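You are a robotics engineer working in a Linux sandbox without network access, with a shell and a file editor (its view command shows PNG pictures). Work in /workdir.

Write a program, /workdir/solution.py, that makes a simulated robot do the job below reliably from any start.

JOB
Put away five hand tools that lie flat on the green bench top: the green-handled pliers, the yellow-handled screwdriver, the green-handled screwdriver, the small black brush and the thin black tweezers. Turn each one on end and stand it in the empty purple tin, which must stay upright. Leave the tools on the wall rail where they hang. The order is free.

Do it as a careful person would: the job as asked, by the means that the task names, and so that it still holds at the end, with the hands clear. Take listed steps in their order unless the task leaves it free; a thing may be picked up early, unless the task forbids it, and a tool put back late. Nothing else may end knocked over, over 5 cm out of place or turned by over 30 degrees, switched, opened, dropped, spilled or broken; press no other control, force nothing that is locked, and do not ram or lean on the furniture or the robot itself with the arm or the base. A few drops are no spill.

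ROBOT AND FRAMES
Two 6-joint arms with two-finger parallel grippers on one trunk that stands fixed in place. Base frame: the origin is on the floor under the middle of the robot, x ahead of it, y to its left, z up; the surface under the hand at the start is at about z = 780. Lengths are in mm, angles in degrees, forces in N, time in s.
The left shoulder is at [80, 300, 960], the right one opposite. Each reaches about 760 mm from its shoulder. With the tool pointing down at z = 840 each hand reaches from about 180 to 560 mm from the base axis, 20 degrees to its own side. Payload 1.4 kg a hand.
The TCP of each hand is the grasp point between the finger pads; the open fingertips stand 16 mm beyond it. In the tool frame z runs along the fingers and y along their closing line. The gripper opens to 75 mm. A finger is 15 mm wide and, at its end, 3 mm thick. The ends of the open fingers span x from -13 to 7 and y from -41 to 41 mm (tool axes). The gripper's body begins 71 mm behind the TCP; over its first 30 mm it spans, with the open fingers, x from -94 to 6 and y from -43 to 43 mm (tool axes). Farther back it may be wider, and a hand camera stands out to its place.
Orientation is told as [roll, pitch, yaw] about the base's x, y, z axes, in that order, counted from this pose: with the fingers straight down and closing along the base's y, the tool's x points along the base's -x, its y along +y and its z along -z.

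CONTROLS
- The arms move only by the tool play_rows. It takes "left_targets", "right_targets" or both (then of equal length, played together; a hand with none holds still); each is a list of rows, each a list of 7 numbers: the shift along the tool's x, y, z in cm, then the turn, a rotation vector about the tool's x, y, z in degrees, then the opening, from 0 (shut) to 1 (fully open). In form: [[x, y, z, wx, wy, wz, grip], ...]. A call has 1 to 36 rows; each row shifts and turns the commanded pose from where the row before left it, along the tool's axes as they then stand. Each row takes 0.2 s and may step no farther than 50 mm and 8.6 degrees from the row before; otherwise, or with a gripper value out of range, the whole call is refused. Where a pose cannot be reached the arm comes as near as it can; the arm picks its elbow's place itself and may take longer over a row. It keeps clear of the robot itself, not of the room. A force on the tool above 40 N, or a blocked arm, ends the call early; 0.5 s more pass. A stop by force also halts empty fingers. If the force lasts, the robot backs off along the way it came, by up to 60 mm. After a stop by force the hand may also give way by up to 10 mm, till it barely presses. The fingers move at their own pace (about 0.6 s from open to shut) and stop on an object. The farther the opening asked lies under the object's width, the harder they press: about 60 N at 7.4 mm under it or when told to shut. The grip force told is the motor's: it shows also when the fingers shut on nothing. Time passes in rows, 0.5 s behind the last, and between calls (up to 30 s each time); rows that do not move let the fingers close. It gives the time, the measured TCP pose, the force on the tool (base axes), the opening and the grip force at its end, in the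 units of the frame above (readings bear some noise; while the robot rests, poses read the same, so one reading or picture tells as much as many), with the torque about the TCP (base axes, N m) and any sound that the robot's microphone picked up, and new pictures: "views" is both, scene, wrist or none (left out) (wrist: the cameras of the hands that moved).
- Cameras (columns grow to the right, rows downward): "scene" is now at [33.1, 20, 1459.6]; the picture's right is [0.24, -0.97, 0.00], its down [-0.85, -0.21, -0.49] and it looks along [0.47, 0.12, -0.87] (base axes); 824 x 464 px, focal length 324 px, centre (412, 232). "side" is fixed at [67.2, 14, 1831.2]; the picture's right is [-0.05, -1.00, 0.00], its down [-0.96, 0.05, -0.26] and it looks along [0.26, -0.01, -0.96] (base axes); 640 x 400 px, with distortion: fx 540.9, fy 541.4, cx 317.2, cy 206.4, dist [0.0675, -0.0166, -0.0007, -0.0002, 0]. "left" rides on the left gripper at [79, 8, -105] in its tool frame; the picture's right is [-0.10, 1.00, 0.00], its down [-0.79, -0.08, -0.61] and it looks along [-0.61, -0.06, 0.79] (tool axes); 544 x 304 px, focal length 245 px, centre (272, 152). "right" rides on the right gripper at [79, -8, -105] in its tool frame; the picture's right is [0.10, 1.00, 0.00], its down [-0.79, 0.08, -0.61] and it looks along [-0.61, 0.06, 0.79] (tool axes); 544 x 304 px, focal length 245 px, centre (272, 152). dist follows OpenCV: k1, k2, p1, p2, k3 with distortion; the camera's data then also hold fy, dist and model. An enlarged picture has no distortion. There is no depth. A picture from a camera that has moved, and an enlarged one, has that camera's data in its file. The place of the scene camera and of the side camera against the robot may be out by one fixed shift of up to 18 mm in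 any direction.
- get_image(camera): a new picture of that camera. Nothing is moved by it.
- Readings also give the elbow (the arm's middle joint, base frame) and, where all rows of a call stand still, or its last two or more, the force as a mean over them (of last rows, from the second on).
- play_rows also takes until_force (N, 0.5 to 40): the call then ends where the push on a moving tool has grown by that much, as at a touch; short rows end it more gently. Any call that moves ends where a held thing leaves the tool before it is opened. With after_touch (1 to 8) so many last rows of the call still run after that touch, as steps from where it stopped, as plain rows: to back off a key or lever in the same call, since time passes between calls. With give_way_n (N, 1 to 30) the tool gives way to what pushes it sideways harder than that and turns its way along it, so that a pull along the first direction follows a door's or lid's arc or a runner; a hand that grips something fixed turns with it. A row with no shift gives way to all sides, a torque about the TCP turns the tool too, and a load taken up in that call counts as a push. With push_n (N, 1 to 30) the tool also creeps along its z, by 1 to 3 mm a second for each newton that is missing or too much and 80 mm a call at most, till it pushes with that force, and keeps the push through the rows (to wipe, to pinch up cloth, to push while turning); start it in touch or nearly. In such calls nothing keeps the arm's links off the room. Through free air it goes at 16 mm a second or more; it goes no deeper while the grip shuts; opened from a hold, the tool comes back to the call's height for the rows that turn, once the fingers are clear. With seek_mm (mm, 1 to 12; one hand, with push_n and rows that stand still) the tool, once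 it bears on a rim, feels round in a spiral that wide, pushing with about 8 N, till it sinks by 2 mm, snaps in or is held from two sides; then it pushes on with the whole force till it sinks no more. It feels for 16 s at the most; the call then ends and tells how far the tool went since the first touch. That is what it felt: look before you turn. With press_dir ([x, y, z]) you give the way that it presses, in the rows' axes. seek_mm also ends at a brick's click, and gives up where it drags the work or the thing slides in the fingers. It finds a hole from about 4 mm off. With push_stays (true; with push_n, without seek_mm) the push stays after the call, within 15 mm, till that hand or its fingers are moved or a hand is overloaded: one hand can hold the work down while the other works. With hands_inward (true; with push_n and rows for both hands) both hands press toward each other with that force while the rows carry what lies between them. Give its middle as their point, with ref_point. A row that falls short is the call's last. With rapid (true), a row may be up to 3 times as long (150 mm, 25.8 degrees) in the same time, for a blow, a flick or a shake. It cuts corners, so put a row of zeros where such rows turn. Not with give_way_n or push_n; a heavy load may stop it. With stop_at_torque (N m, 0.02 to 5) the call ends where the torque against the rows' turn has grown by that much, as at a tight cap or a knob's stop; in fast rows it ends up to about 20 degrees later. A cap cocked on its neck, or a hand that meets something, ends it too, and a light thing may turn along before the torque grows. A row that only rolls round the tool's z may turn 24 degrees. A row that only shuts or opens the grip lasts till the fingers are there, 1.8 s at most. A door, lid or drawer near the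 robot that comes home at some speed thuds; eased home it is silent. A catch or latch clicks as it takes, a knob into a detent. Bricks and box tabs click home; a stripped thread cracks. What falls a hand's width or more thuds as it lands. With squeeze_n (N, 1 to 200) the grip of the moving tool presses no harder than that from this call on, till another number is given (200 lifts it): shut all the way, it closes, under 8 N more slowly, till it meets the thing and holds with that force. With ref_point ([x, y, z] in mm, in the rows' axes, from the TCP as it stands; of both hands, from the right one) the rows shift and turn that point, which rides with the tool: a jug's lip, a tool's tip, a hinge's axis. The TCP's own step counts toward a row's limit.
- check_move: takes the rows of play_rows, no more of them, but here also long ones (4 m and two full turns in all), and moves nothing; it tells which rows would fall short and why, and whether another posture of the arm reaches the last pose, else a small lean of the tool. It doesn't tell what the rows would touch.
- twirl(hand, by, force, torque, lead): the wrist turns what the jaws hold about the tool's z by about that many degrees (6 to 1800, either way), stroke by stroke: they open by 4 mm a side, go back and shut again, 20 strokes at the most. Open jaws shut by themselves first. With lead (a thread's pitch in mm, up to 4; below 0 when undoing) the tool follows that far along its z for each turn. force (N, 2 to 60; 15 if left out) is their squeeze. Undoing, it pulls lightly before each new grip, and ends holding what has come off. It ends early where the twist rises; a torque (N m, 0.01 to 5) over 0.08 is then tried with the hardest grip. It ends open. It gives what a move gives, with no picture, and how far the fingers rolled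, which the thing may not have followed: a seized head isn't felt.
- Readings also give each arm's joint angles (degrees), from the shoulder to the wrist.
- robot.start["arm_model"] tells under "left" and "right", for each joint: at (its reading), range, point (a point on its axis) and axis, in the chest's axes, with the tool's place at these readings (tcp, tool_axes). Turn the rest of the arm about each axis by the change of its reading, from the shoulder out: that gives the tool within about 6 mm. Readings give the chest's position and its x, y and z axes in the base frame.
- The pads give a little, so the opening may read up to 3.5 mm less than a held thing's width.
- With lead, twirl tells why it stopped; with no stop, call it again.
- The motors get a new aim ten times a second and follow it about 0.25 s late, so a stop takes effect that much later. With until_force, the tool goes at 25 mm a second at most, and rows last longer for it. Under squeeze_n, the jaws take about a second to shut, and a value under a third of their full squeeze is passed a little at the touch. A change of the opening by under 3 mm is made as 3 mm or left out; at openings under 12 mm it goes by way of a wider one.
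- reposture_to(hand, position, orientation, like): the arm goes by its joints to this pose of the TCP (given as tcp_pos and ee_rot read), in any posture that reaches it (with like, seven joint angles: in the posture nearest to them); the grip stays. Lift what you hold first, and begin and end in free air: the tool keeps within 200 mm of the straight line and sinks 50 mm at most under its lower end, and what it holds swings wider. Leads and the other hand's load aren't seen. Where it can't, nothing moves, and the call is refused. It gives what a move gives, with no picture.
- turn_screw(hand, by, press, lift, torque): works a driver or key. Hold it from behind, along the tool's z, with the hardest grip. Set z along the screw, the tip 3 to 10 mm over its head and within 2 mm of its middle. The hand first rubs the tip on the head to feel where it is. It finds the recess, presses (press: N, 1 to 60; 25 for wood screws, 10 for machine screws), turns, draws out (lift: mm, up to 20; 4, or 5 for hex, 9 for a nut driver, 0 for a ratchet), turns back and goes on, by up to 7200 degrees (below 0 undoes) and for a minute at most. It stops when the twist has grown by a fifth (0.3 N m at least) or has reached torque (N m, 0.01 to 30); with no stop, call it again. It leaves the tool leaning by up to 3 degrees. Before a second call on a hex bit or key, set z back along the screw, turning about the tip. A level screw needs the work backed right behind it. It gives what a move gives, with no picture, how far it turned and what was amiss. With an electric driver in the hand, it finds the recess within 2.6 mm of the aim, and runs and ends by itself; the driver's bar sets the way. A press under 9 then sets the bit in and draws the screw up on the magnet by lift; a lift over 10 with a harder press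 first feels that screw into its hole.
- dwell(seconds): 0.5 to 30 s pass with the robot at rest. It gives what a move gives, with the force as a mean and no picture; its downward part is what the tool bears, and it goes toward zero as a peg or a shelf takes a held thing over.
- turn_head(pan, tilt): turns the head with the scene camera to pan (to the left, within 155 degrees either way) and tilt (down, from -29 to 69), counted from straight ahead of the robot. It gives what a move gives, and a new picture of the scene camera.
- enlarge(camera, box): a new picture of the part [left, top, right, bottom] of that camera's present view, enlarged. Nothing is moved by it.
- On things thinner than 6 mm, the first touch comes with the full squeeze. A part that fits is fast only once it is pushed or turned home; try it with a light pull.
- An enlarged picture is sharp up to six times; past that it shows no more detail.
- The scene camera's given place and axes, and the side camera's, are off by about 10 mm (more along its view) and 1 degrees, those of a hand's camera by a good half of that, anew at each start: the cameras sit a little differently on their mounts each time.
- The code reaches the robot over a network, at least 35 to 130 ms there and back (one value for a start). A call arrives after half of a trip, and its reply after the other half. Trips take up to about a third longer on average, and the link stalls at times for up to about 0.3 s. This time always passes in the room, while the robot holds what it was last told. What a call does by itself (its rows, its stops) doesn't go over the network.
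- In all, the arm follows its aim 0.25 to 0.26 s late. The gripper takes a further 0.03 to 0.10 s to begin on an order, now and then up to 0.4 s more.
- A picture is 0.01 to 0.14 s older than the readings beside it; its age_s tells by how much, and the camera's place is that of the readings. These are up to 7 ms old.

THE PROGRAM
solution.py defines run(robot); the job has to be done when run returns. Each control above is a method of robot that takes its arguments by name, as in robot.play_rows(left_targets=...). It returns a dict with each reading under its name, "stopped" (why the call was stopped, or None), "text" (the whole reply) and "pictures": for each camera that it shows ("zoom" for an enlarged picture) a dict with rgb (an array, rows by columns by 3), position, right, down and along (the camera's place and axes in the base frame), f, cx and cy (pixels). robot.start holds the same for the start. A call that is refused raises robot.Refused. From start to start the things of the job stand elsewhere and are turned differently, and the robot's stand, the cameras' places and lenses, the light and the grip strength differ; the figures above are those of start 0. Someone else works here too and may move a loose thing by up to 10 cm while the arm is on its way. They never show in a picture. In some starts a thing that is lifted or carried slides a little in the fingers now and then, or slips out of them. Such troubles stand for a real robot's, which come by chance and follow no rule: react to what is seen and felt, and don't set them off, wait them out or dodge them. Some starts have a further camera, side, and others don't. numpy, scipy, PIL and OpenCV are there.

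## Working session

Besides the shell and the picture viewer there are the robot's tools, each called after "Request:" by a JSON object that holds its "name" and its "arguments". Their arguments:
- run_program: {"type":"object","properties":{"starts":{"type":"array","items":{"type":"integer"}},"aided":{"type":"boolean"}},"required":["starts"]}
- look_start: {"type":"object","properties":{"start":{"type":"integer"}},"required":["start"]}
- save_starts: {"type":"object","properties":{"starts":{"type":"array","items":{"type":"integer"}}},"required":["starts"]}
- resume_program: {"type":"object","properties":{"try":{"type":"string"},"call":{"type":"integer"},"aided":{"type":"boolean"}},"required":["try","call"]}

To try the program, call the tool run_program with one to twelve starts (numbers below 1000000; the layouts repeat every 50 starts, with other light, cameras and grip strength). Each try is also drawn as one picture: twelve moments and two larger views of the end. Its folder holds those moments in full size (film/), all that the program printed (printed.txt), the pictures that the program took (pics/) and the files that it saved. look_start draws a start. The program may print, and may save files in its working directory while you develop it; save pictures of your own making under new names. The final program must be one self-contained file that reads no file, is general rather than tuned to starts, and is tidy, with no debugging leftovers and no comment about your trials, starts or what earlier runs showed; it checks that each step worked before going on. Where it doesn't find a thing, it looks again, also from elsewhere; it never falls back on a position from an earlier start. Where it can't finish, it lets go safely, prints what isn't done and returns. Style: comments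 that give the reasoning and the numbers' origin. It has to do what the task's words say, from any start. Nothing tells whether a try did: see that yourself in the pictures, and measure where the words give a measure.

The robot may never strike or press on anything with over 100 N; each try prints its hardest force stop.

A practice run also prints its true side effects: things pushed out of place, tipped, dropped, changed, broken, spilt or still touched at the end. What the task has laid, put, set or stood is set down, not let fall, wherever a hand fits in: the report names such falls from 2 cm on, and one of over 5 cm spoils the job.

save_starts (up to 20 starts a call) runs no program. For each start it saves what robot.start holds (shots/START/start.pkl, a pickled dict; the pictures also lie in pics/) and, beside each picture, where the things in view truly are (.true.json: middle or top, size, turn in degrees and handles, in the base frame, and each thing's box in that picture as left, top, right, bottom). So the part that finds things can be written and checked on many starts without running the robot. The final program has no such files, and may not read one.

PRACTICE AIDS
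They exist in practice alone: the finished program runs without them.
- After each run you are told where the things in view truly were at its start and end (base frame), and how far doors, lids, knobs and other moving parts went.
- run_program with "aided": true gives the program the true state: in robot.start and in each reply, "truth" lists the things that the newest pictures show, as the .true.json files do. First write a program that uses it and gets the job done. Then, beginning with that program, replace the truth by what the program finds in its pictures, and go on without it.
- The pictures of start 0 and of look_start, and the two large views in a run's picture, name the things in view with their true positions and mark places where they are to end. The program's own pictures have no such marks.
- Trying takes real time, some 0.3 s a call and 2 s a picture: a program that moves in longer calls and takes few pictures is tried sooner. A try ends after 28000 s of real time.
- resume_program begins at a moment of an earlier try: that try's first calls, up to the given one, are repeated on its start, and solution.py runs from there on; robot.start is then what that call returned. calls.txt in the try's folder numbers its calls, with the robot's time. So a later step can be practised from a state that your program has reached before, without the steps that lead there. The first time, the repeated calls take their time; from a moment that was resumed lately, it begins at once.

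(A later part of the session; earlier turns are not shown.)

Request:
{"name": "run_program", "arguments": {"starts": [62,63,64,65,66,307]}}

```text
start 62: the program ran to its end; ended at 418 s after 254 calls; force stops 0; side effects: none; picture: runs/020_start62/film.png
truly, at the start (base frame, mm): flat pliers middle [392.0, -237.0, 785.0], turned -180.0 degrees; tool tin middle [470.0, 50.0, 837.0], turned -180.0 degrees; anti-static brush middle [242.0, -54.0, 786.0], turned -68.0 degrees; cross-head screwdriver middle [350.0, -74.0, 789.0], turned -180.0 degrees; cross-head screwdriver middle [330.0, -254.0, 789.0], turned -180.0 degrees; tweezers middle [519.0, 247.0, 784.0], turned -121.0 degrees; splicer battery middle [480.0, 350.0, 826.0], turned -90.0 degrees; supply board middle [330.0, 300.0, 789.0], turned -100.0 degrees; flat pliers moving half middle [363.0, -248.0, 785.0], turned to 0.0 degrees (shut 0.0, open 25.0); hot air hose middle [472.0, -360.0, 795.0]; foam swab middle [414.0, 198.0, 784.0], turned -80.0 degrees; label tape middle [530.0, -320.0, 789.0], turned 180.0 degrees; tweezers sprung leg middle [523.0, 245.0, 784.0], turned to -0.0 degrees (shut 0.0, open 4.0); hot air wand middle [585.0, -202.0, 834.0], turned 20.0 degrees; cooling fan module middle [380.0, 475.0, 794.0], turned -150.0 degrees; cooling fan rotor middle [390.0, 480.0, 796.0], turned to -0.0 degrees (shut 0.0, open 360.0)
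truly, at the end (base frame, mm): flat pliers middle [488.0, 57.0, 854.0], turned 145.0 degrees; tool tin middle [470.0, 50.0, 837.0], turned -180.0 degrees; anti-static brush middle [466.0, 57.0, 851.0], turned 73.0 degrees; cross-head screwdriver middle [476.0, 41.0, 860.0], turned 166.0 degrees; cross-head screwdriver middle [452.0, 53.0, 858.0], turned 166.0 degrees; tweezers middle [482.0, 58.0, 838.0], turned 130.0 degrees; spare driver chuck middle [261.0, -545.0, 808.0], turned to -0.0 degrees (shut 0.0, open 360.0); spare driver trigger middle [335.0, -596.0, 808.0], slid to -0.0 (shut 0.0, open 6.0); spare cordless driver middle [348.0, -606.0, 808.0], turned 177.0 degrees; spare driver direction slider middle [395.0, -521.0, 808.0], slid to 0.0 (shut 0.0, open 14.0); black test probe middle [280.0, 604.0, 785.0], turned -90.0 degrees; red test probe middle [250.0, 604.0, 785.0], turned -90.0 degrees; cooling fan rotor middle [390.0, 480.0, 796.0], turned to -0.0 degrees (shut 0.0, open 360.0); cooling fan module middle [380.0, 475.0, 794.0], turned -150.0 degrees; digital microscope middle [603.0, 563.0, 923.0], turned -118.0 degrees; open splicer chassis middle [420.0, 760.0, 813.0], turned -82.0 degrees
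truly, parts that move: flat pliers moving half turns from 0 (shut) to 25 (open) degrees: 0 at the start, 0 to 0 on the way, 0 at the end; tweezers sprung leg turns from 0 (shut) to 4 (open) degrees: -0 at the start, -0 to 4.2 on the way, -0 at the end; cooling fan rotor turns from 0 (shut) to 360 (open) degrees: -0 at the start, -0 to -0 on the way, -0 at the end; spare driver direction slider slides from 0 (shut) to 14 (open) mm: 0 at the start, 0 to 0 on the way, 0 at the end; hot air station heat dial turns from 0 (shut) to 120 (open) degrees: 0 at the start, 0 to 0 on the way, 0 at the end; hot air station air dial turns from 0 (shut) to 90 (open) degrees: 0 at the start, 0 to 0 on the way, 0 at the end; spare driver chuck turns from 0 (shut) to 360 (open) degrees: -0 at the start, -0 to -0 on the way, -0 at the end; spare driver trigger slides from 0 (shut) to 6 (open) mm: -0 at the start, -0 to -0 on the way, -0 at the end
pliR ok tweL lay tweL ok bruR ok greR ok yelR ok | t 418 calls 254 cpu 39

start 63: the program ran to its end; ended at 430 s after 268 calls; force stops 0; side effects: none; picture: runs/020_start63/film.png
truly, at the start (base frame, mm): flat pliers middle [442.0, -237.0, 785.0], turned -180.0 degrees; tool tin middle [538.0, 40.0, 837.0], turned -172.0 degrees; anti-static brush middle [320.0, -62.0, 786.0], turned -73.0 degrees; cross-head screwdriver middle [400.0, -74.0, 789.0], turned -180.0 degrees; cross-head screwdriver middle [380.0, -254.0, 789.0], turned -180.0 degrees; tweezers middle [623.0, 217.0, 784.0], turned -13.0 degrees; supply board middle [380.0, 300.0, 789.0], turned -100.0 degrees; flat pliers moving half middle [413.0, -248.0, 785.0], turned to 0.0 degrees (shut 0.0, open 25.0); splicer battery middle [530.0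, 350.0, 826.0], turned -90.0 degrees; hot air hose middle [522.0, -360.0, 795.0]; foam swab middle [464.0, 198.0, 784.0], turned -80.0 degrees; cooling fan module middle [430.0, 475.0, 794.0], turned -150.0 degrees; cooling fan rotor middle [440.0, 480.0, 796.0], turned to -0.0 degrees (shut 0.0, open 360.0); label tape middle [580.0, -320.0, 789.0], turned 180.0 degrees; suspect fuse middle [321.0, 135.0, 785.0], turned -70.0 degrees; spare driver direction slider middle [445.0, -521.0, 808.0], slid to 0.0 (shut 0.0, open 14.0)
truly, at the end (base frame, mm): flat pliers middle [555.0, 45.0, 854.0], turned 146.0 degrees; tool tin middle [539.0, 37.0, 837.0], turned -167.0 degrees; anti-static brush middle [547.0, 26.0, 853.0], turned -54.0 degrees; cross-head screwdriver middle [535.0, 31.0, 860.0], turned 180.0 degrees; cross-head screwdriver middle [525.0, 45.0, 857.0], turned 140.0 degrees; tweezers middle [549.0, 44.0, 838.0], turned 129.0 degrees; spare driver chuck middle [311.0, -545.0, 808.0], turned to -0.0 degrees (shut 0.0, open 360.0); spare driver trigger middle [385.0, -596.0, 808.0], slid to -0.0 (shut 0.0, open 6.0); spare cordless driver middle [398.0, -606.0, 808.0], turned 177.0 degrees; red test probe middle [300.0, 604.0, 785.0], turned -90.0 degrees; black test probe middle [330.0, 604.0, 785.0], turned -90.0 degrees; spare driver direction slider middle [445.0, -521.0, 808.0], slid to 0.0 (shut 0.0, open 14.0); microscope power key middle [600.0, 591.0, 1009.0], slid to -0.0 (shut 0.0, open 3.0); rubber foot middle [300.0, -735.0, 789.0], turned -80.0 degrees; cooling fan rotor middle [440.0, 480.0, 796.0], turned to -0.0 degrees (shut 0.0, open 360.0); cooling fan module middle [430.0, 475.0, 794.0], turned -150.0 degrees
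truly, parts that move: flat pliers moving half turns from 0 (shut) to 25 (open) degrees: 0 at the start, 0 to 1.3 on the way, 1.3 at the end; cooling fan rotor turns from 0 (shut) to 360 (open) degrees: -0 at the start, -0 to -0 on the way, -0 at the end; spare driver direction slider slides from 0 (shut) to 14 (open) mm: 0 at the start, 0 to 0 on the way, 0 at the end; spare driver chuck turns from 0 (shut) to 360 (open) degrees: -0 at the start, -0 to -0 on the way, -0 at the end; hot air station power switch turns from -7 (shut) to 7 (open) degrees: -7 at the start, -7 to -7 on the way, -7 at the end; spare driver trigger slides from 0 (shut) to 6 (open) mm: -0 at the start, -0 to -0 on the way, -0 at the end; microscope power key slides from 0 (shut) to 3 (open) mm: -0 at the start, -0 to -0 on the way, -0 at the end; tweezers sprung leg turns from 0 (shut) to 4 (open) degrees: -0 at the start, -0 to 4.2 on the way, -0 at the end
Looking again: the brush is not where it was.
pliR ok tweL lay tweL ok bruR T:the brush is not where it was bruL ok greR ok yelR ok | t 430 calls 268 cpu 41

start 64: the program ran to its end; ended at 432 s after 259 calls; force stops 0; side effects: none; picture: runs/020_start64/film.png
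truly, at the start (base frame, mm): flat pliers middle [442.0, -187.0, 785.0], turned -180.0 degrees; tool tin middle [584.0, 89.0, 837.0], turned 172.0 degrees; anti-static brush middle [289.0, 60.0, 786.0], turned 104.0 degrees; cross-head screwdriver middle [400.0, -24.0, 789.0], turned -180.0 degrees; cross-head screwdriver middle [380.0, -204.0, 789.0], turned -180.0 degrees; tweezers middle [578.0, 287.0, 784.0], turned -100.0 degrees; supply board middle [380.0, 350.0, 789.0], turned -100.0 degrees; foam swab middle [464.0, 248.0, 784.0], turned -80.0 degrees; flat pliers moving half middle [413.0, -198.0, 785.0], turned to 0.0 degrees (shut 0.0, open 25.0); hot air hose middle [522.0, -310.0, 795.0]; suspect fuse middle [321.0, 185.0, 785.0], turned -70.0 degrees; splicer battery middle [530.0, 400.0, 826.0], turned -90.0 degrees; spare driver direction slider middle [445.0, -471.0, 808.0], slid to 0.0 (shut 0.0, open 14.0); label tape middle [580.0, -270.0, 789.0], turned 180.0 degrees; tweezers sprung leg middle [584.0, 287.0, 784.0], turned to -0.0 degrees (shut 0.0, open 4.0); spare driver chuck middle [311.0, -495.0, 808.0], turned to -0.0 degrees (shut 0.0, open 360.0)
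truly, at the end (base frame, mm): flat pliers middle [597.0, 98.0, 853.0], turned 154.0 degrees; tool tin middle [584.0, 89.0, 837.0], turned 173.0 degrees; anti-static brush middle [589.0, 90.0, 853.0], turned 170.0 degrees; cross-head screwdriver middle [578.0, 80.0, 861.0], turned 139.0 degrees; cross-head screwdriver middle [569.0, 95.0, 857.0], turned 137.0 degrees; tweezers middle [599.0, 89.0, 838.0], turned 97.0 degrees; spare driver chuck middle [311.0, -495.0, 808.0], turned to -0.0 degrees (shut 0.0, open 360.0); spare driver trigger middle [385.0, -546.0, 808.0], slid to -0.0 (shut 0.0, open 6.0); spare cordless driver middle [398.0, -556.0, 808.0], turned 177.0 degrees; rubber foot middle [300.0, -685.0, 789.0], turned -80.0 degrees; red test probe middle [300.0, 654.0, 785.0], turned -90.0 degrees; black test probe middle [330.0, 654.0, 785.0], turned -90.0 degrees; microscope power key middle [600.0, 641.0, 1009.0], slid to -0.0 (shut 0.0, open 3.0); rubber foot middle [305.0, -711.0, 789.0], turned -80.0 degrees; cooling fan rotor middle [440.0, 530.0, 796.0], turned to -0.0 degrees (shut 0.0, open 360.0); cooling fan module middle [430.0, 525.0, 794.0], turned -150.0 degrees
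truly, parts that move: flat pliers moving half turns from 0 (shut) to 25 (open) degrees: 0 at the start, 0 to 0.2 on the way, 0.2 at the end; spare driver direction slider slides from 0 (shut) to 14 (open) mm: 0 at the start, 0 to 0 on the way, 0 at the end; tweezers sprung leg turns from 0 (shut) to 4 (open) degrees: -0 at the start, -0 to 4.2 on the way, -0 at the end; spare driver chuck turns from 0 (shut) to 360 (open) degrees: -0 at the start, -0 to -0 on the way, -0 at the end; spare driver trigger slides from 0 (shut) to 6 (open) mm: -0 at the start, -0 to -0 on the way, -0 at the end; hot air station power switch turns from -7 (shut) to 7 (open) degrees: -7 at the start, -7 to -7 on the way, -7 at the end; cooling fan rotor turns from 0 (shut) to 360 (open) degrees: -0 at the start, -0 to -0 on the way, -0 at the end; microscope power key slides from 0 (shut) to 3 (open) mm: -0 at the start, -0 to -0 on the way, -0 at the end
pliR ok tweL lay tweL ok bruL ok greR ok yelR ok | t 432 calls 259 cpu 39

start 65: the program ran to its end; ended at 474 s after 287 calls; force stops 0; side effects: none; picture: runs/020_start65/film.png
truly, at the start (base frame, mm): flat pliers middle [492.0, -187.0, 785.0], turned -180.0 degrees; tool tin middle [544.0, -5.0, 837.0], turned -10.0 degrees; anti-static brush middle [406.0, 106.0, 786.0], turned 23.0 degrees; cross-head screwdriver middle [450.0, -24.0, 789.0], turned -180.0 degrees; cross-head screwdriver middle [430.0, -204.0, 789.0], turned -180.0 degrees; tweezers middle [616.0, 283.0, 784.0], turned -144.0 degrees; supply board middle [430.0, 350.0, 789.0], turned -100.0 degrees; suspect fuse middle [371.0, 185.0, 785.0], turned -70.0 degrees; flat pliers moving half middle [463.0, -198.0, 785.0], turned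 to 0.0 degrees (shut 0.0, open 25.0); foam swab middle [514.0, 248.0, 784.0], turned -80.0 degrees; hot air hose middle [572.0, -310.0, 795.0]; spare driver chuck middle [361.0, -495.0, 808.0], turned to -0.0 degrees (shut 0.0, open 360.0); spare driver direction slider middle [495.0, -471.0, 808.0], slid to 0.0 (shut 0.0, open 14.0); splicer battery middle [580.0, 400.0, 826.0], turned -90.0 degrees; tweezers sprung leg middle [620.0, 279.0, 784.0], turned to -0.0 degrees (shut 0.0, open 4.0); label tape middle [630.0, -270.0, 789.0], turned 180.0 degrees
truly, at the end (base frame, mm): flat pliers middle [562.0, -3.0, 853.0], turned 131.0 degrees; tool tin middle [545.0, -7.0, 837.0], turned -6.0 degrees; anti-static brush middle [555.0, -15.0, 853.0], turned 149.0 degrees; cross-head screwdriver middle [542.0, -14.0, 860.0], turned 164.0 degrees; cross-head screwdriver middle [536.0, 3.0, 856.0], turned 162.0 degrees; tweezers middle [556.0, -23.0, 842.0], turned -146.0 degrees; spare driver chuck middle [361.0, -495.0, 808.0], turned to -0.0 degrees (shut 0.0, open 360.0); spare driver trigger middle [435.0, -546.0, 808.0], slid to -0.0 (shut 0.0, open 6.0); rubber foot middle [350.0, -685.0, 789.0], turned -80.0 degrees; red test probe middle [350.0, 654.0, 785.0], turned -90.0 degrees; rubber foot middle [355.0, -711.0, 789.0], turned -80.0 degrees; spare cordless driver middle [448.0, -556.0, 808.0], turned 177.0 degrees; black test probe middle [380.0, 654.0, 785.0], turned -90.0 degrees; rubber foot middle [359.0, -736.0, 789.0], turned -80.0 degrees; clear parts tub middle [402.0, -744.0, 810.0], turned -80.0 degrees; rubber foot middle [364.0, -762.0, 789.0], turned -80.0 degrees
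truly, parts that move: flat pliers moving half turns from 0 (shut) to 25 (open) degrees: 0 at the start, 0 to 0 on the way, 0 at the end; spare driver chuck turns from 0 (shut) to 360 (open) degrees: -0 at the start, -0 to -0 on the way, -0 at the end; spare driver direction slider slides from 0 (shut) to 14 (open) mm: 0 at the start, 0 to 0 on the way, 0 at the end; tweezers sprung leg turns from 0 (shut) to 4 (open) degrees: -0 at the start, -0 to 4.2 on the way, -0 at the end; spare driver trigger slides from 0 (shut) to 6 (open) mm: -0 at the start, -0 to -0 on the way, -0 at the end; hot air station power switch turns from -7 (shut) to 7 (open) degrees: -7 at the start, -7 to -7 on the way, -7 at the end; cooling fan rotor turns from 0 (shut) to 360 (open) degrees: -0 at the start, -0 to -0 on the way, -0 at the end; microscope power key slides from 0 (shut) to 3 (open) mm: -0 at the start, -0 to -0 on the way, -0 at the end
pliR lay pliR ok tweL lay tweR ok bruL ok greR ok yelR ok | t 474 calls 287 cpu 41

start 66: the program ran to its end; ended at 460 s after 280 calls; force stops 0; side effects: none; picture: runs/020_start66/film.png
truly, at the start (base frame, mm): flat pliers middle [442.0, -237.0, 785.0], turned -180.0 degrees; tool tin middle [546.0, 49.0, 837.0], turned -164.0 degrees; anti-static brush middle [301.0, -44.0, 786.0], turned 169.0 degrees; cross-head screwdriver middle [400.0, -74.0, 789.0], turned -180.0 degrees; cross-head screwdriver middle [380.0, -254.0, 789.0], turned -180.0 degrees; tweezers middle [404.0, 150.0, 784.0], turned -75.0 degrees; supply board middle [380.0, 300.0, 789.0], turned -100.0 degrees; flat pliers moving half middle [413.0, -248.0, 785.0], turned to 0.0 degrees (shut 0.0, open 25.0); splicer battery middle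 [530.0, 350.0, 826.0], turned -90.0 degrees; hot air hose middle [522.0, -360.0, 795.0]; foam swab middle [464.0, 198.0, 784.0], turned -80.0 degrees; tweezers sprung leg middle [410.0, 152.0, 784.0], turned to -0.0 degrees (shut 0.0, open 4.0); cooling fan module middle [430.0, 475.0, 794.0], turned -150.0 degrees; suspect fuse middle [321.0, 135.0, 785.0], turned -70.0 degrees; label tape middle [580.0, -320.0, 789.0], turned 180.0 degrees; cooling fan rotor middle [440.0, 480.0, 796.0], turned to -0.0 degrees (shut 0.0, open 360.0)
truly, at the end (base frame, mm): flat pliers middle [562.0, 59.0, 854.0], turned 151.0 degrees; tool tin middle [546.0, 49.0, 837.0], turned -164.0 degrees; anti-static brush middle [536.0, 60.0, 852.0], turned -116.0 degrees; cross-head screwdriver middle [547.0, 47.0, 858.0], turned 124.0 degrees; cross-head screwdriver middle [524.0, 53.0, 859.0], turned 170.0 degrees; tweezers middle [558.0, 55.0, 840.0], turned 147.0 degrees; spare driver chuck middle [311.0, -545.0, 808.0], turned to -0.0 degrees (shut 0.0, open 360.0); spare driver trigger middle [385.0, -596.0, 808.0], slid to -0.0 (shut 0.0, open 6.0); spare cordless driver middle [398.0, -606.0, 808.0], turned 177.0 degrees; red test probe middle [300.0, 604.0, 785.0], turned -90.0 degrees; black test probe middle [330.0, 604.0, 785.0], turned -90.0 degrees; spare driver direction slider middle [445.0, -521.0, 808.0], slid to 0.0 (shut 0.0, open 14.0); microscope power key middle [600.0, 591.0, 1009.0], slid to -0.0 (shut 0.0, open 3.0); rubber foot middle [300.0, -735.0, 789.0], turned -80.0 degrees; cooling fan rotor middle [440.0, 480.0, 796.0], turned to -0.0 degrees (shut 0.0, open 360.0); cooling fan module middle [430.0, 475.0, 794.0], turned -150.0 degrees
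truly, parts that move: flat pliers moving half turns from 0 (shut) to 25 (open) degrees: 0 at the start, 0 to 0 on the way, 0 at the end; tweezers sprung leg turns from 0 (shut) to 4 (open) degrees: -0 at the start, -0 to 4.2 on the way, -0 at the end; cooling fan rotor turns from 0 (shut) to 360 (open) degrees: -0 at the start, -0 to -0 on the way, -0 at the end; spare driver direction slider slides from 0 (shut) to 14 (open) mm: 0 at the start, 0 to 0 on the way, 0 at the end; hot air station heat dial turns from 0 (shut) to 120 (open) degrees: 0 at the start, 0 to 0 on the way, 0 at the end; hot air station air dial turns from 0 (shut) to 90 (open) degrees: 0 at the start, 0 to 0 on the way, 0 at the end; spare driver chuck turns from 0 (shut) to 360 (open) degrees: -0 at the start, -0 to -0 on the way, -0 at the end; spare driver trigger slides from 0 (shut) to 6 (open) mm: -0 at the start, -0 to -0 on the way, -0 at the end
pliR ok tweR lay tweL ok bruR lay bruR ok greR ok yelR ok | t 460 calls 280 cpu 39

start 307: the program ran to its end; ended at 439 s after 260 calls; force stops 0; side effects: none; picture: runs/020_start307/film.png
truly, at the start (base frame, mm): flat pliers middle [492.0, -237.0, 785.0], turned -180.0 degrees; tool tin middle [573.0, 39.0, 837.0], turned -171.0 degrees; anti-static brush middle [354.0, -58.0, 786.0], turned 41.0 degrees; cross-head screwdriver middle [450.0, -74.0, 789.0], turned -180.0 degrees; cross-head screwdriver middle [430.0, -254.0, 789.0], turned -180.0 degrees; tweezers middle [669.0, 266.0, 784.0], turned 107.0 degrees; supply board middle [430.0, 300.0, 789.0], turned -100.0 degrees; flat pliers moving half middle [463.0, -248.0, 785.0], turned to 0.0 degrees (shut 0.0, open 25.0); foam swab middle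 [514.0, 198.0, 784.0], turned -80.0 degrees; suspect fuse middle [371.0, 135.0, 785.0], turned -70.0 degrees; splicer battery middle [580.0, 350.0, 826.0], turned -90.0 degrees; hot air hose middle [572.0, -360.0, 795.0]; cooling fan module middle [480.0, 475.0, 794.0], turned -150.0 degrees; cooling fan rotor middle [490.0, 480.0, 796.0], turned to -0.0 degrees (shut 0.0, open 360.0); label tape middle [630.0, -320.0, 789.0], turned 180.0 degrees; spare driver direction slider middle [495.0, -521.0, 808.0], slid to 0.0 (shut 0.0, open 14.0)
truly, at the end (base frame, mm): flat pliers middle [591.0, 47.0, 854.0], turned 146.0 degrees; tool tin middle [573.0, 39.0, 837.0], turned -170.0 degrees; anti-static brush middle [586.0, 35.0, 852.0], turned 150.0 degrees; cross-head screwdriver middle [572.0, 36.0, 858.0], turned 148.0 degrees; cross-head screwdriver middle [559.0, 48.0, 857.0], turned 138.0 degrees; tweezers middle [587.0, 25.0, 843.0], turned 106.0 degrees; spare driver chuck middle [361.0, -545.0, 808.0], turned to -0.0 degrees (shut 0.0, open 360.0); red test probe middle [350.0, 604.0, 785.0], turned -90.0 degrees; spare driver trigger middle [435.0, -596.0, 808.0], slid to -0.0 (shut 0.0, open 6.0); black test probe middle [380.0, 604.0, 785.0], turned -90.0 degrees; spare cordless driver middle [448.0, -606.0, 808.0], turned 177.0 degrees; rubber foot middle [350.0, -735.0, 789.0], turned -80.0 degrees; spare driver direction slider middle [495.0, -521.0, 808.0], slid to 0.0 (shut 0.0, open 14.0); rubber foot middle [355.0, -761.0, 789.0], turned -80.0 degrees; cooling fan rotor middle [490.0, 480.0, 796.0], turned to -0.0 degrees (shut 0.0, open 360.0); cooling fan module middle [480.0, 475.0, 794.0], turned -150.0 degrees
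truly, parts that move: flat pliers moving half turns from 0 (shut) to 25 (open) degrees: 0 at the start, 0 to 0.9 on the way, 0.9 at the end; cooling fan rotor turns from 0 (shut) to 360 (open) degrees: -0 at the start, -0 to -0 on the way, -0 at the end; spare driver direction slider slides from 0 (shut) to 14 (open) mm: 0 at the start, 0 to 0 on the way, 0 at the end; hot air station power switch turns from -7 (shut) to 7 (open) degrees: -7 at the start, -7 to -7 on the way, -7 at the end; microscope power key slides from 0 (shut) to 3 (open) mm: -0 at the start, -0 to -0 on the way, -0 at the end; spare driver chuck turns from 0 (shut) to 360 (open) degrees: -0 at the start, -0 to -0 on the way, -0 at the end; spare driver trigger slides from 0 (shut) to 6 (open) mm: -0 at the start, -0 to -0 on the way, -0 at the end; tweezers sprung leg turns from 0 (shut) to 4 (open) degrees: -0 at the start, -0 to 4.2 on the way, -0 at the end
pliR ok tweL lay tweL ok bruL ok greR ok yelR ok | t 438 calls 260 cpu 39
```

View /workdir/runs/020_start66/film.png

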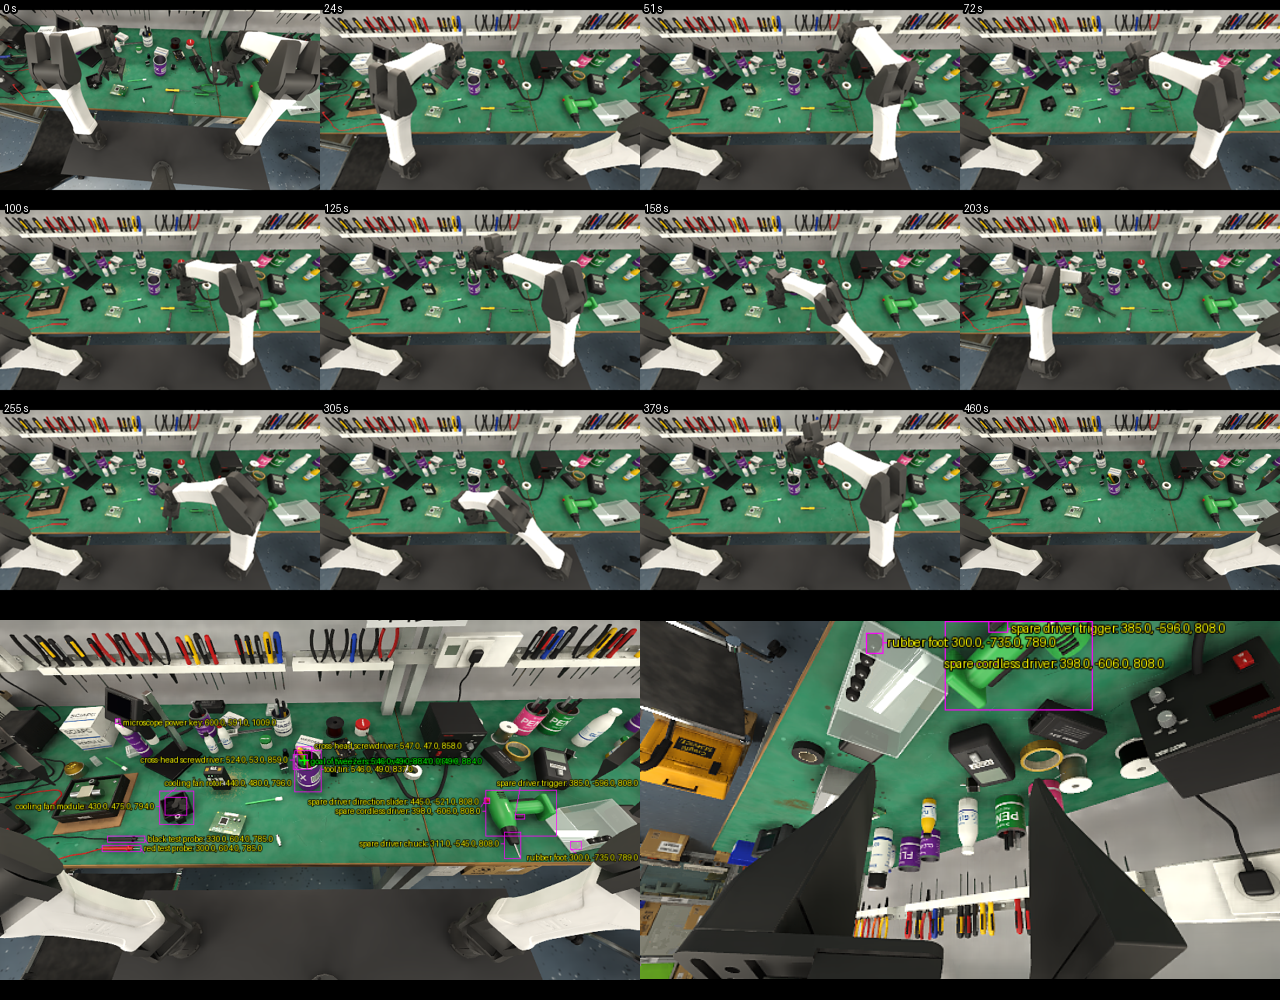

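```bash
cd /workdir && for d in runs/017_* runs/020_*; do echo -n "$(basename $d): "; grep lowered $d/log.txt | sed -E 's/.*left (-?[0-9.]+) az.*foot \[ *([-0-9. ]+)\].*/\1|\2/' | awk -F'|' '{n=split($2,a," "); printf "%s/%s  ", $1, a[3]}'; echo; done; grep -h "pinched" runs/020_*/log.txt | cut -c10-130 | head -50
```

```text
017_start52: 6.6/15.7  -0.0/8.3  2.8/7.8  0.5/5.5  -0.8/4.4  
017_start53: 0.4/5.4  -0.4/12.4  3.4/8.4  3.3/8.1  3.2/7.9  
017_start54: 0.8/8.5  1.5/10.2  3.5/8.5  5.2/10.3  9.0/13.5  
017_start56: -0.4/14.5  -0.4/6.2  4.4/10.8  0.4/5.4  1.1/6.  
017_start57: -1.2/6.8  -1.1/6.5  -3.4/2.6  0.4/5.4  18.8/25.9  5.8/12.  
017_start7: 3.4/8.3  1.3/12.7  -1.4/8.7  1.2/6.1  6.3/13.6  
020_start307: 2.1/7.  -0.9/7.  5.2/12.  1.7/6.6  2.5/7.4  
020_start62: 4.8/15.5  -1.1/4.7  1.4/8.9  0.9/5.8  -0.2/4.7  
020_start63: 3.0/11.3  -0.3/4.7  5.4/14.1  -0.9/4.1  4.2/10.8  
020_start64: 0.7/15.3  -2.2/4.7  3.6/8.3  -0.6/4.4  3.5/8.5  
020_start65: 2.5/8.8  1.3/6.2  3.9/8.6  1.2/6.  2.3/7.2  
020_start66: -0.4/8.  1.5/9.6  0.4/5.4  -2.4/2.8  -0.3/4.6  
    pinched: moved [-1.7 -0.2  0.4] [] [-3.7, -1.2, 5.4] w 16.8
    pinched: moved [ 0.6  0.2 -4.8] [[799.5, 1.4], [797.4, 1.9]] [0.7, -0.5, 0.6] w 1.2
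5    pinched: moved [-1.9  1.5  0. ] [] [-2.1, 2.0, 4.9] w 1.4
1    pinched: moved [-0.  -0.1 -0. ] [] [-0.9, -5.9, 4.5] w 11.0
8    pinched: moved [-1.8 -0.8 -0.3] [] [-2.1, 0.2, 5.8] w 16.8
5    pinched: moved [-1.  -0.5 -1.4] [[799.3, 5.5]] [3.6, 3.5, 4.2] w 15.9
    pinched: moved [-0.6  0.   0.6] [] [-1.4, 1.0, 7.0] w 16.5
    pinched: moved [-0.1  0.6 -0.2] [] [-0.4, 0.1, 4.9] w 1.1
8    pinched: moved [-0.4  0.9  0.1] [] [-1.8, 0.1, 5.4] w 1.4
8    pinched: moved [0.3 0.8 0.3] [] [-1.4, -3.0, 10.4] w 21.0
3    pinched: moved [-0.4 -0.6 -0.2] [] [-2.4, -0.5, 7.0] w 16.8
1    pinched: moved [ 0.2 -0.5 -1.4] [[801.7, 5.3]] [-2.6, -3.7, 4.5] w 16.5
    pinched: moved [-3.  -0.4 -0.4] [] [1.6, 1.6, 5.5] w 16.6
    pinched: moved [ 1.2 -1.3 -1.1] [] [-1.3, 0.4, 3.9] w 1.2
9    pinched: moved [-0.6  0.1 -0.1] [] [-1.8, 0.4, 6.5] w 1.4
6    pinched: moved [-0.1  0.5 -1.1] [[798.6, 4.3]] [-1.1, 0.1, 3.8] w 22.1
5    pinched: moved [-3.2 -0.6 -0.1] [] [-1.4, 0.2, 5.6] w 16.6
4    pinched: moved [ 0.2 -0.6 -0.9] [[797.1, 4.7]] [-2.0, -1.1, 3.6] w 15.8
    pinched: moved [-3.5 -0.4 -0.5] [] [3.0, 1.2, 5.8] w 16.7
    pinched: moved [-5.2  1.2 -0.3] [] [-2.4, 0.9, 4.0] w 1.4
9    pinched: moved [-5.4  1.5 -0. ] [] [-0.1, 0.5, 6.3] w 1.4
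6    pinched: moved [-4.7 -0.6 -0.2] [] [0.1, -1.6, 8.2] w 11.1
6    pinched: moved [-2.5 -0.5 -0.4] [] [0.3, 0.3, 6.2] w 17.0
5    pinched: moved [-3.8 -0.3 -0.4] [] [1.6, 3.0, 6.4] w 15.9
    pinched: moved [-2.   0.   0.1] [] [3.1, 0.7, 4.8] w 17.2
    pinched: moved [-0.1 -1.2 -0.5] [] [-2.6, 1.3, 9.2] w 16.8
0    pinched: moved [-0.1  0.9 -0.3] [] [-1.9, 0.7, 4.3] w 1.0
9    pinched: moved [ 1.7  0.5 -0.1] [] [-3.1, -1.2, 7.3] w 1.3
6    pinched: moved [ 1.3 -0.7  0.1] [] [-2.7, -0.5, 7.7] w 10.9
1    pinched: moved [-0.4 -0.2 -1.9] [[798.4, 5.2]] [0.1, -0.1, 4.7] w 15.8
2    pinched: moved [ 1.3 -1.7 -4.2] [[802.4, 4.8]] [2.8, 3.5, 5.3] w 15.8
    pinched: moved [-1.9 -0.4 -0.1] [] [1.4, 1.3, 4.6] w 16.5
    pinched: moved [-2.5 -0.1 -0.8] [] [-2.3, -2.9, 1.8] w 1.1
6    pinched: moved [-2.   0.6 -0. ] [] [-0.4, 1.3, 5.4] w 1.4
3    pinched: moved [ 0.7  1.2 -0.2] [] [-0.3, -1.4, 5.7] w 11.1
9    pinched: moved [-2.9 -0.6  0.1] [] [-0.5, 0.5, 4.0] w 11.1
7    pinched: moved [-3.1 -1.1  0.1] [] [0.3, 1.3, 6.9] w 16.5
6    pinched: moved [-1.2 -0.1 -0.4] [] [-1.8, -1.7, 3.9] w 15.7
```

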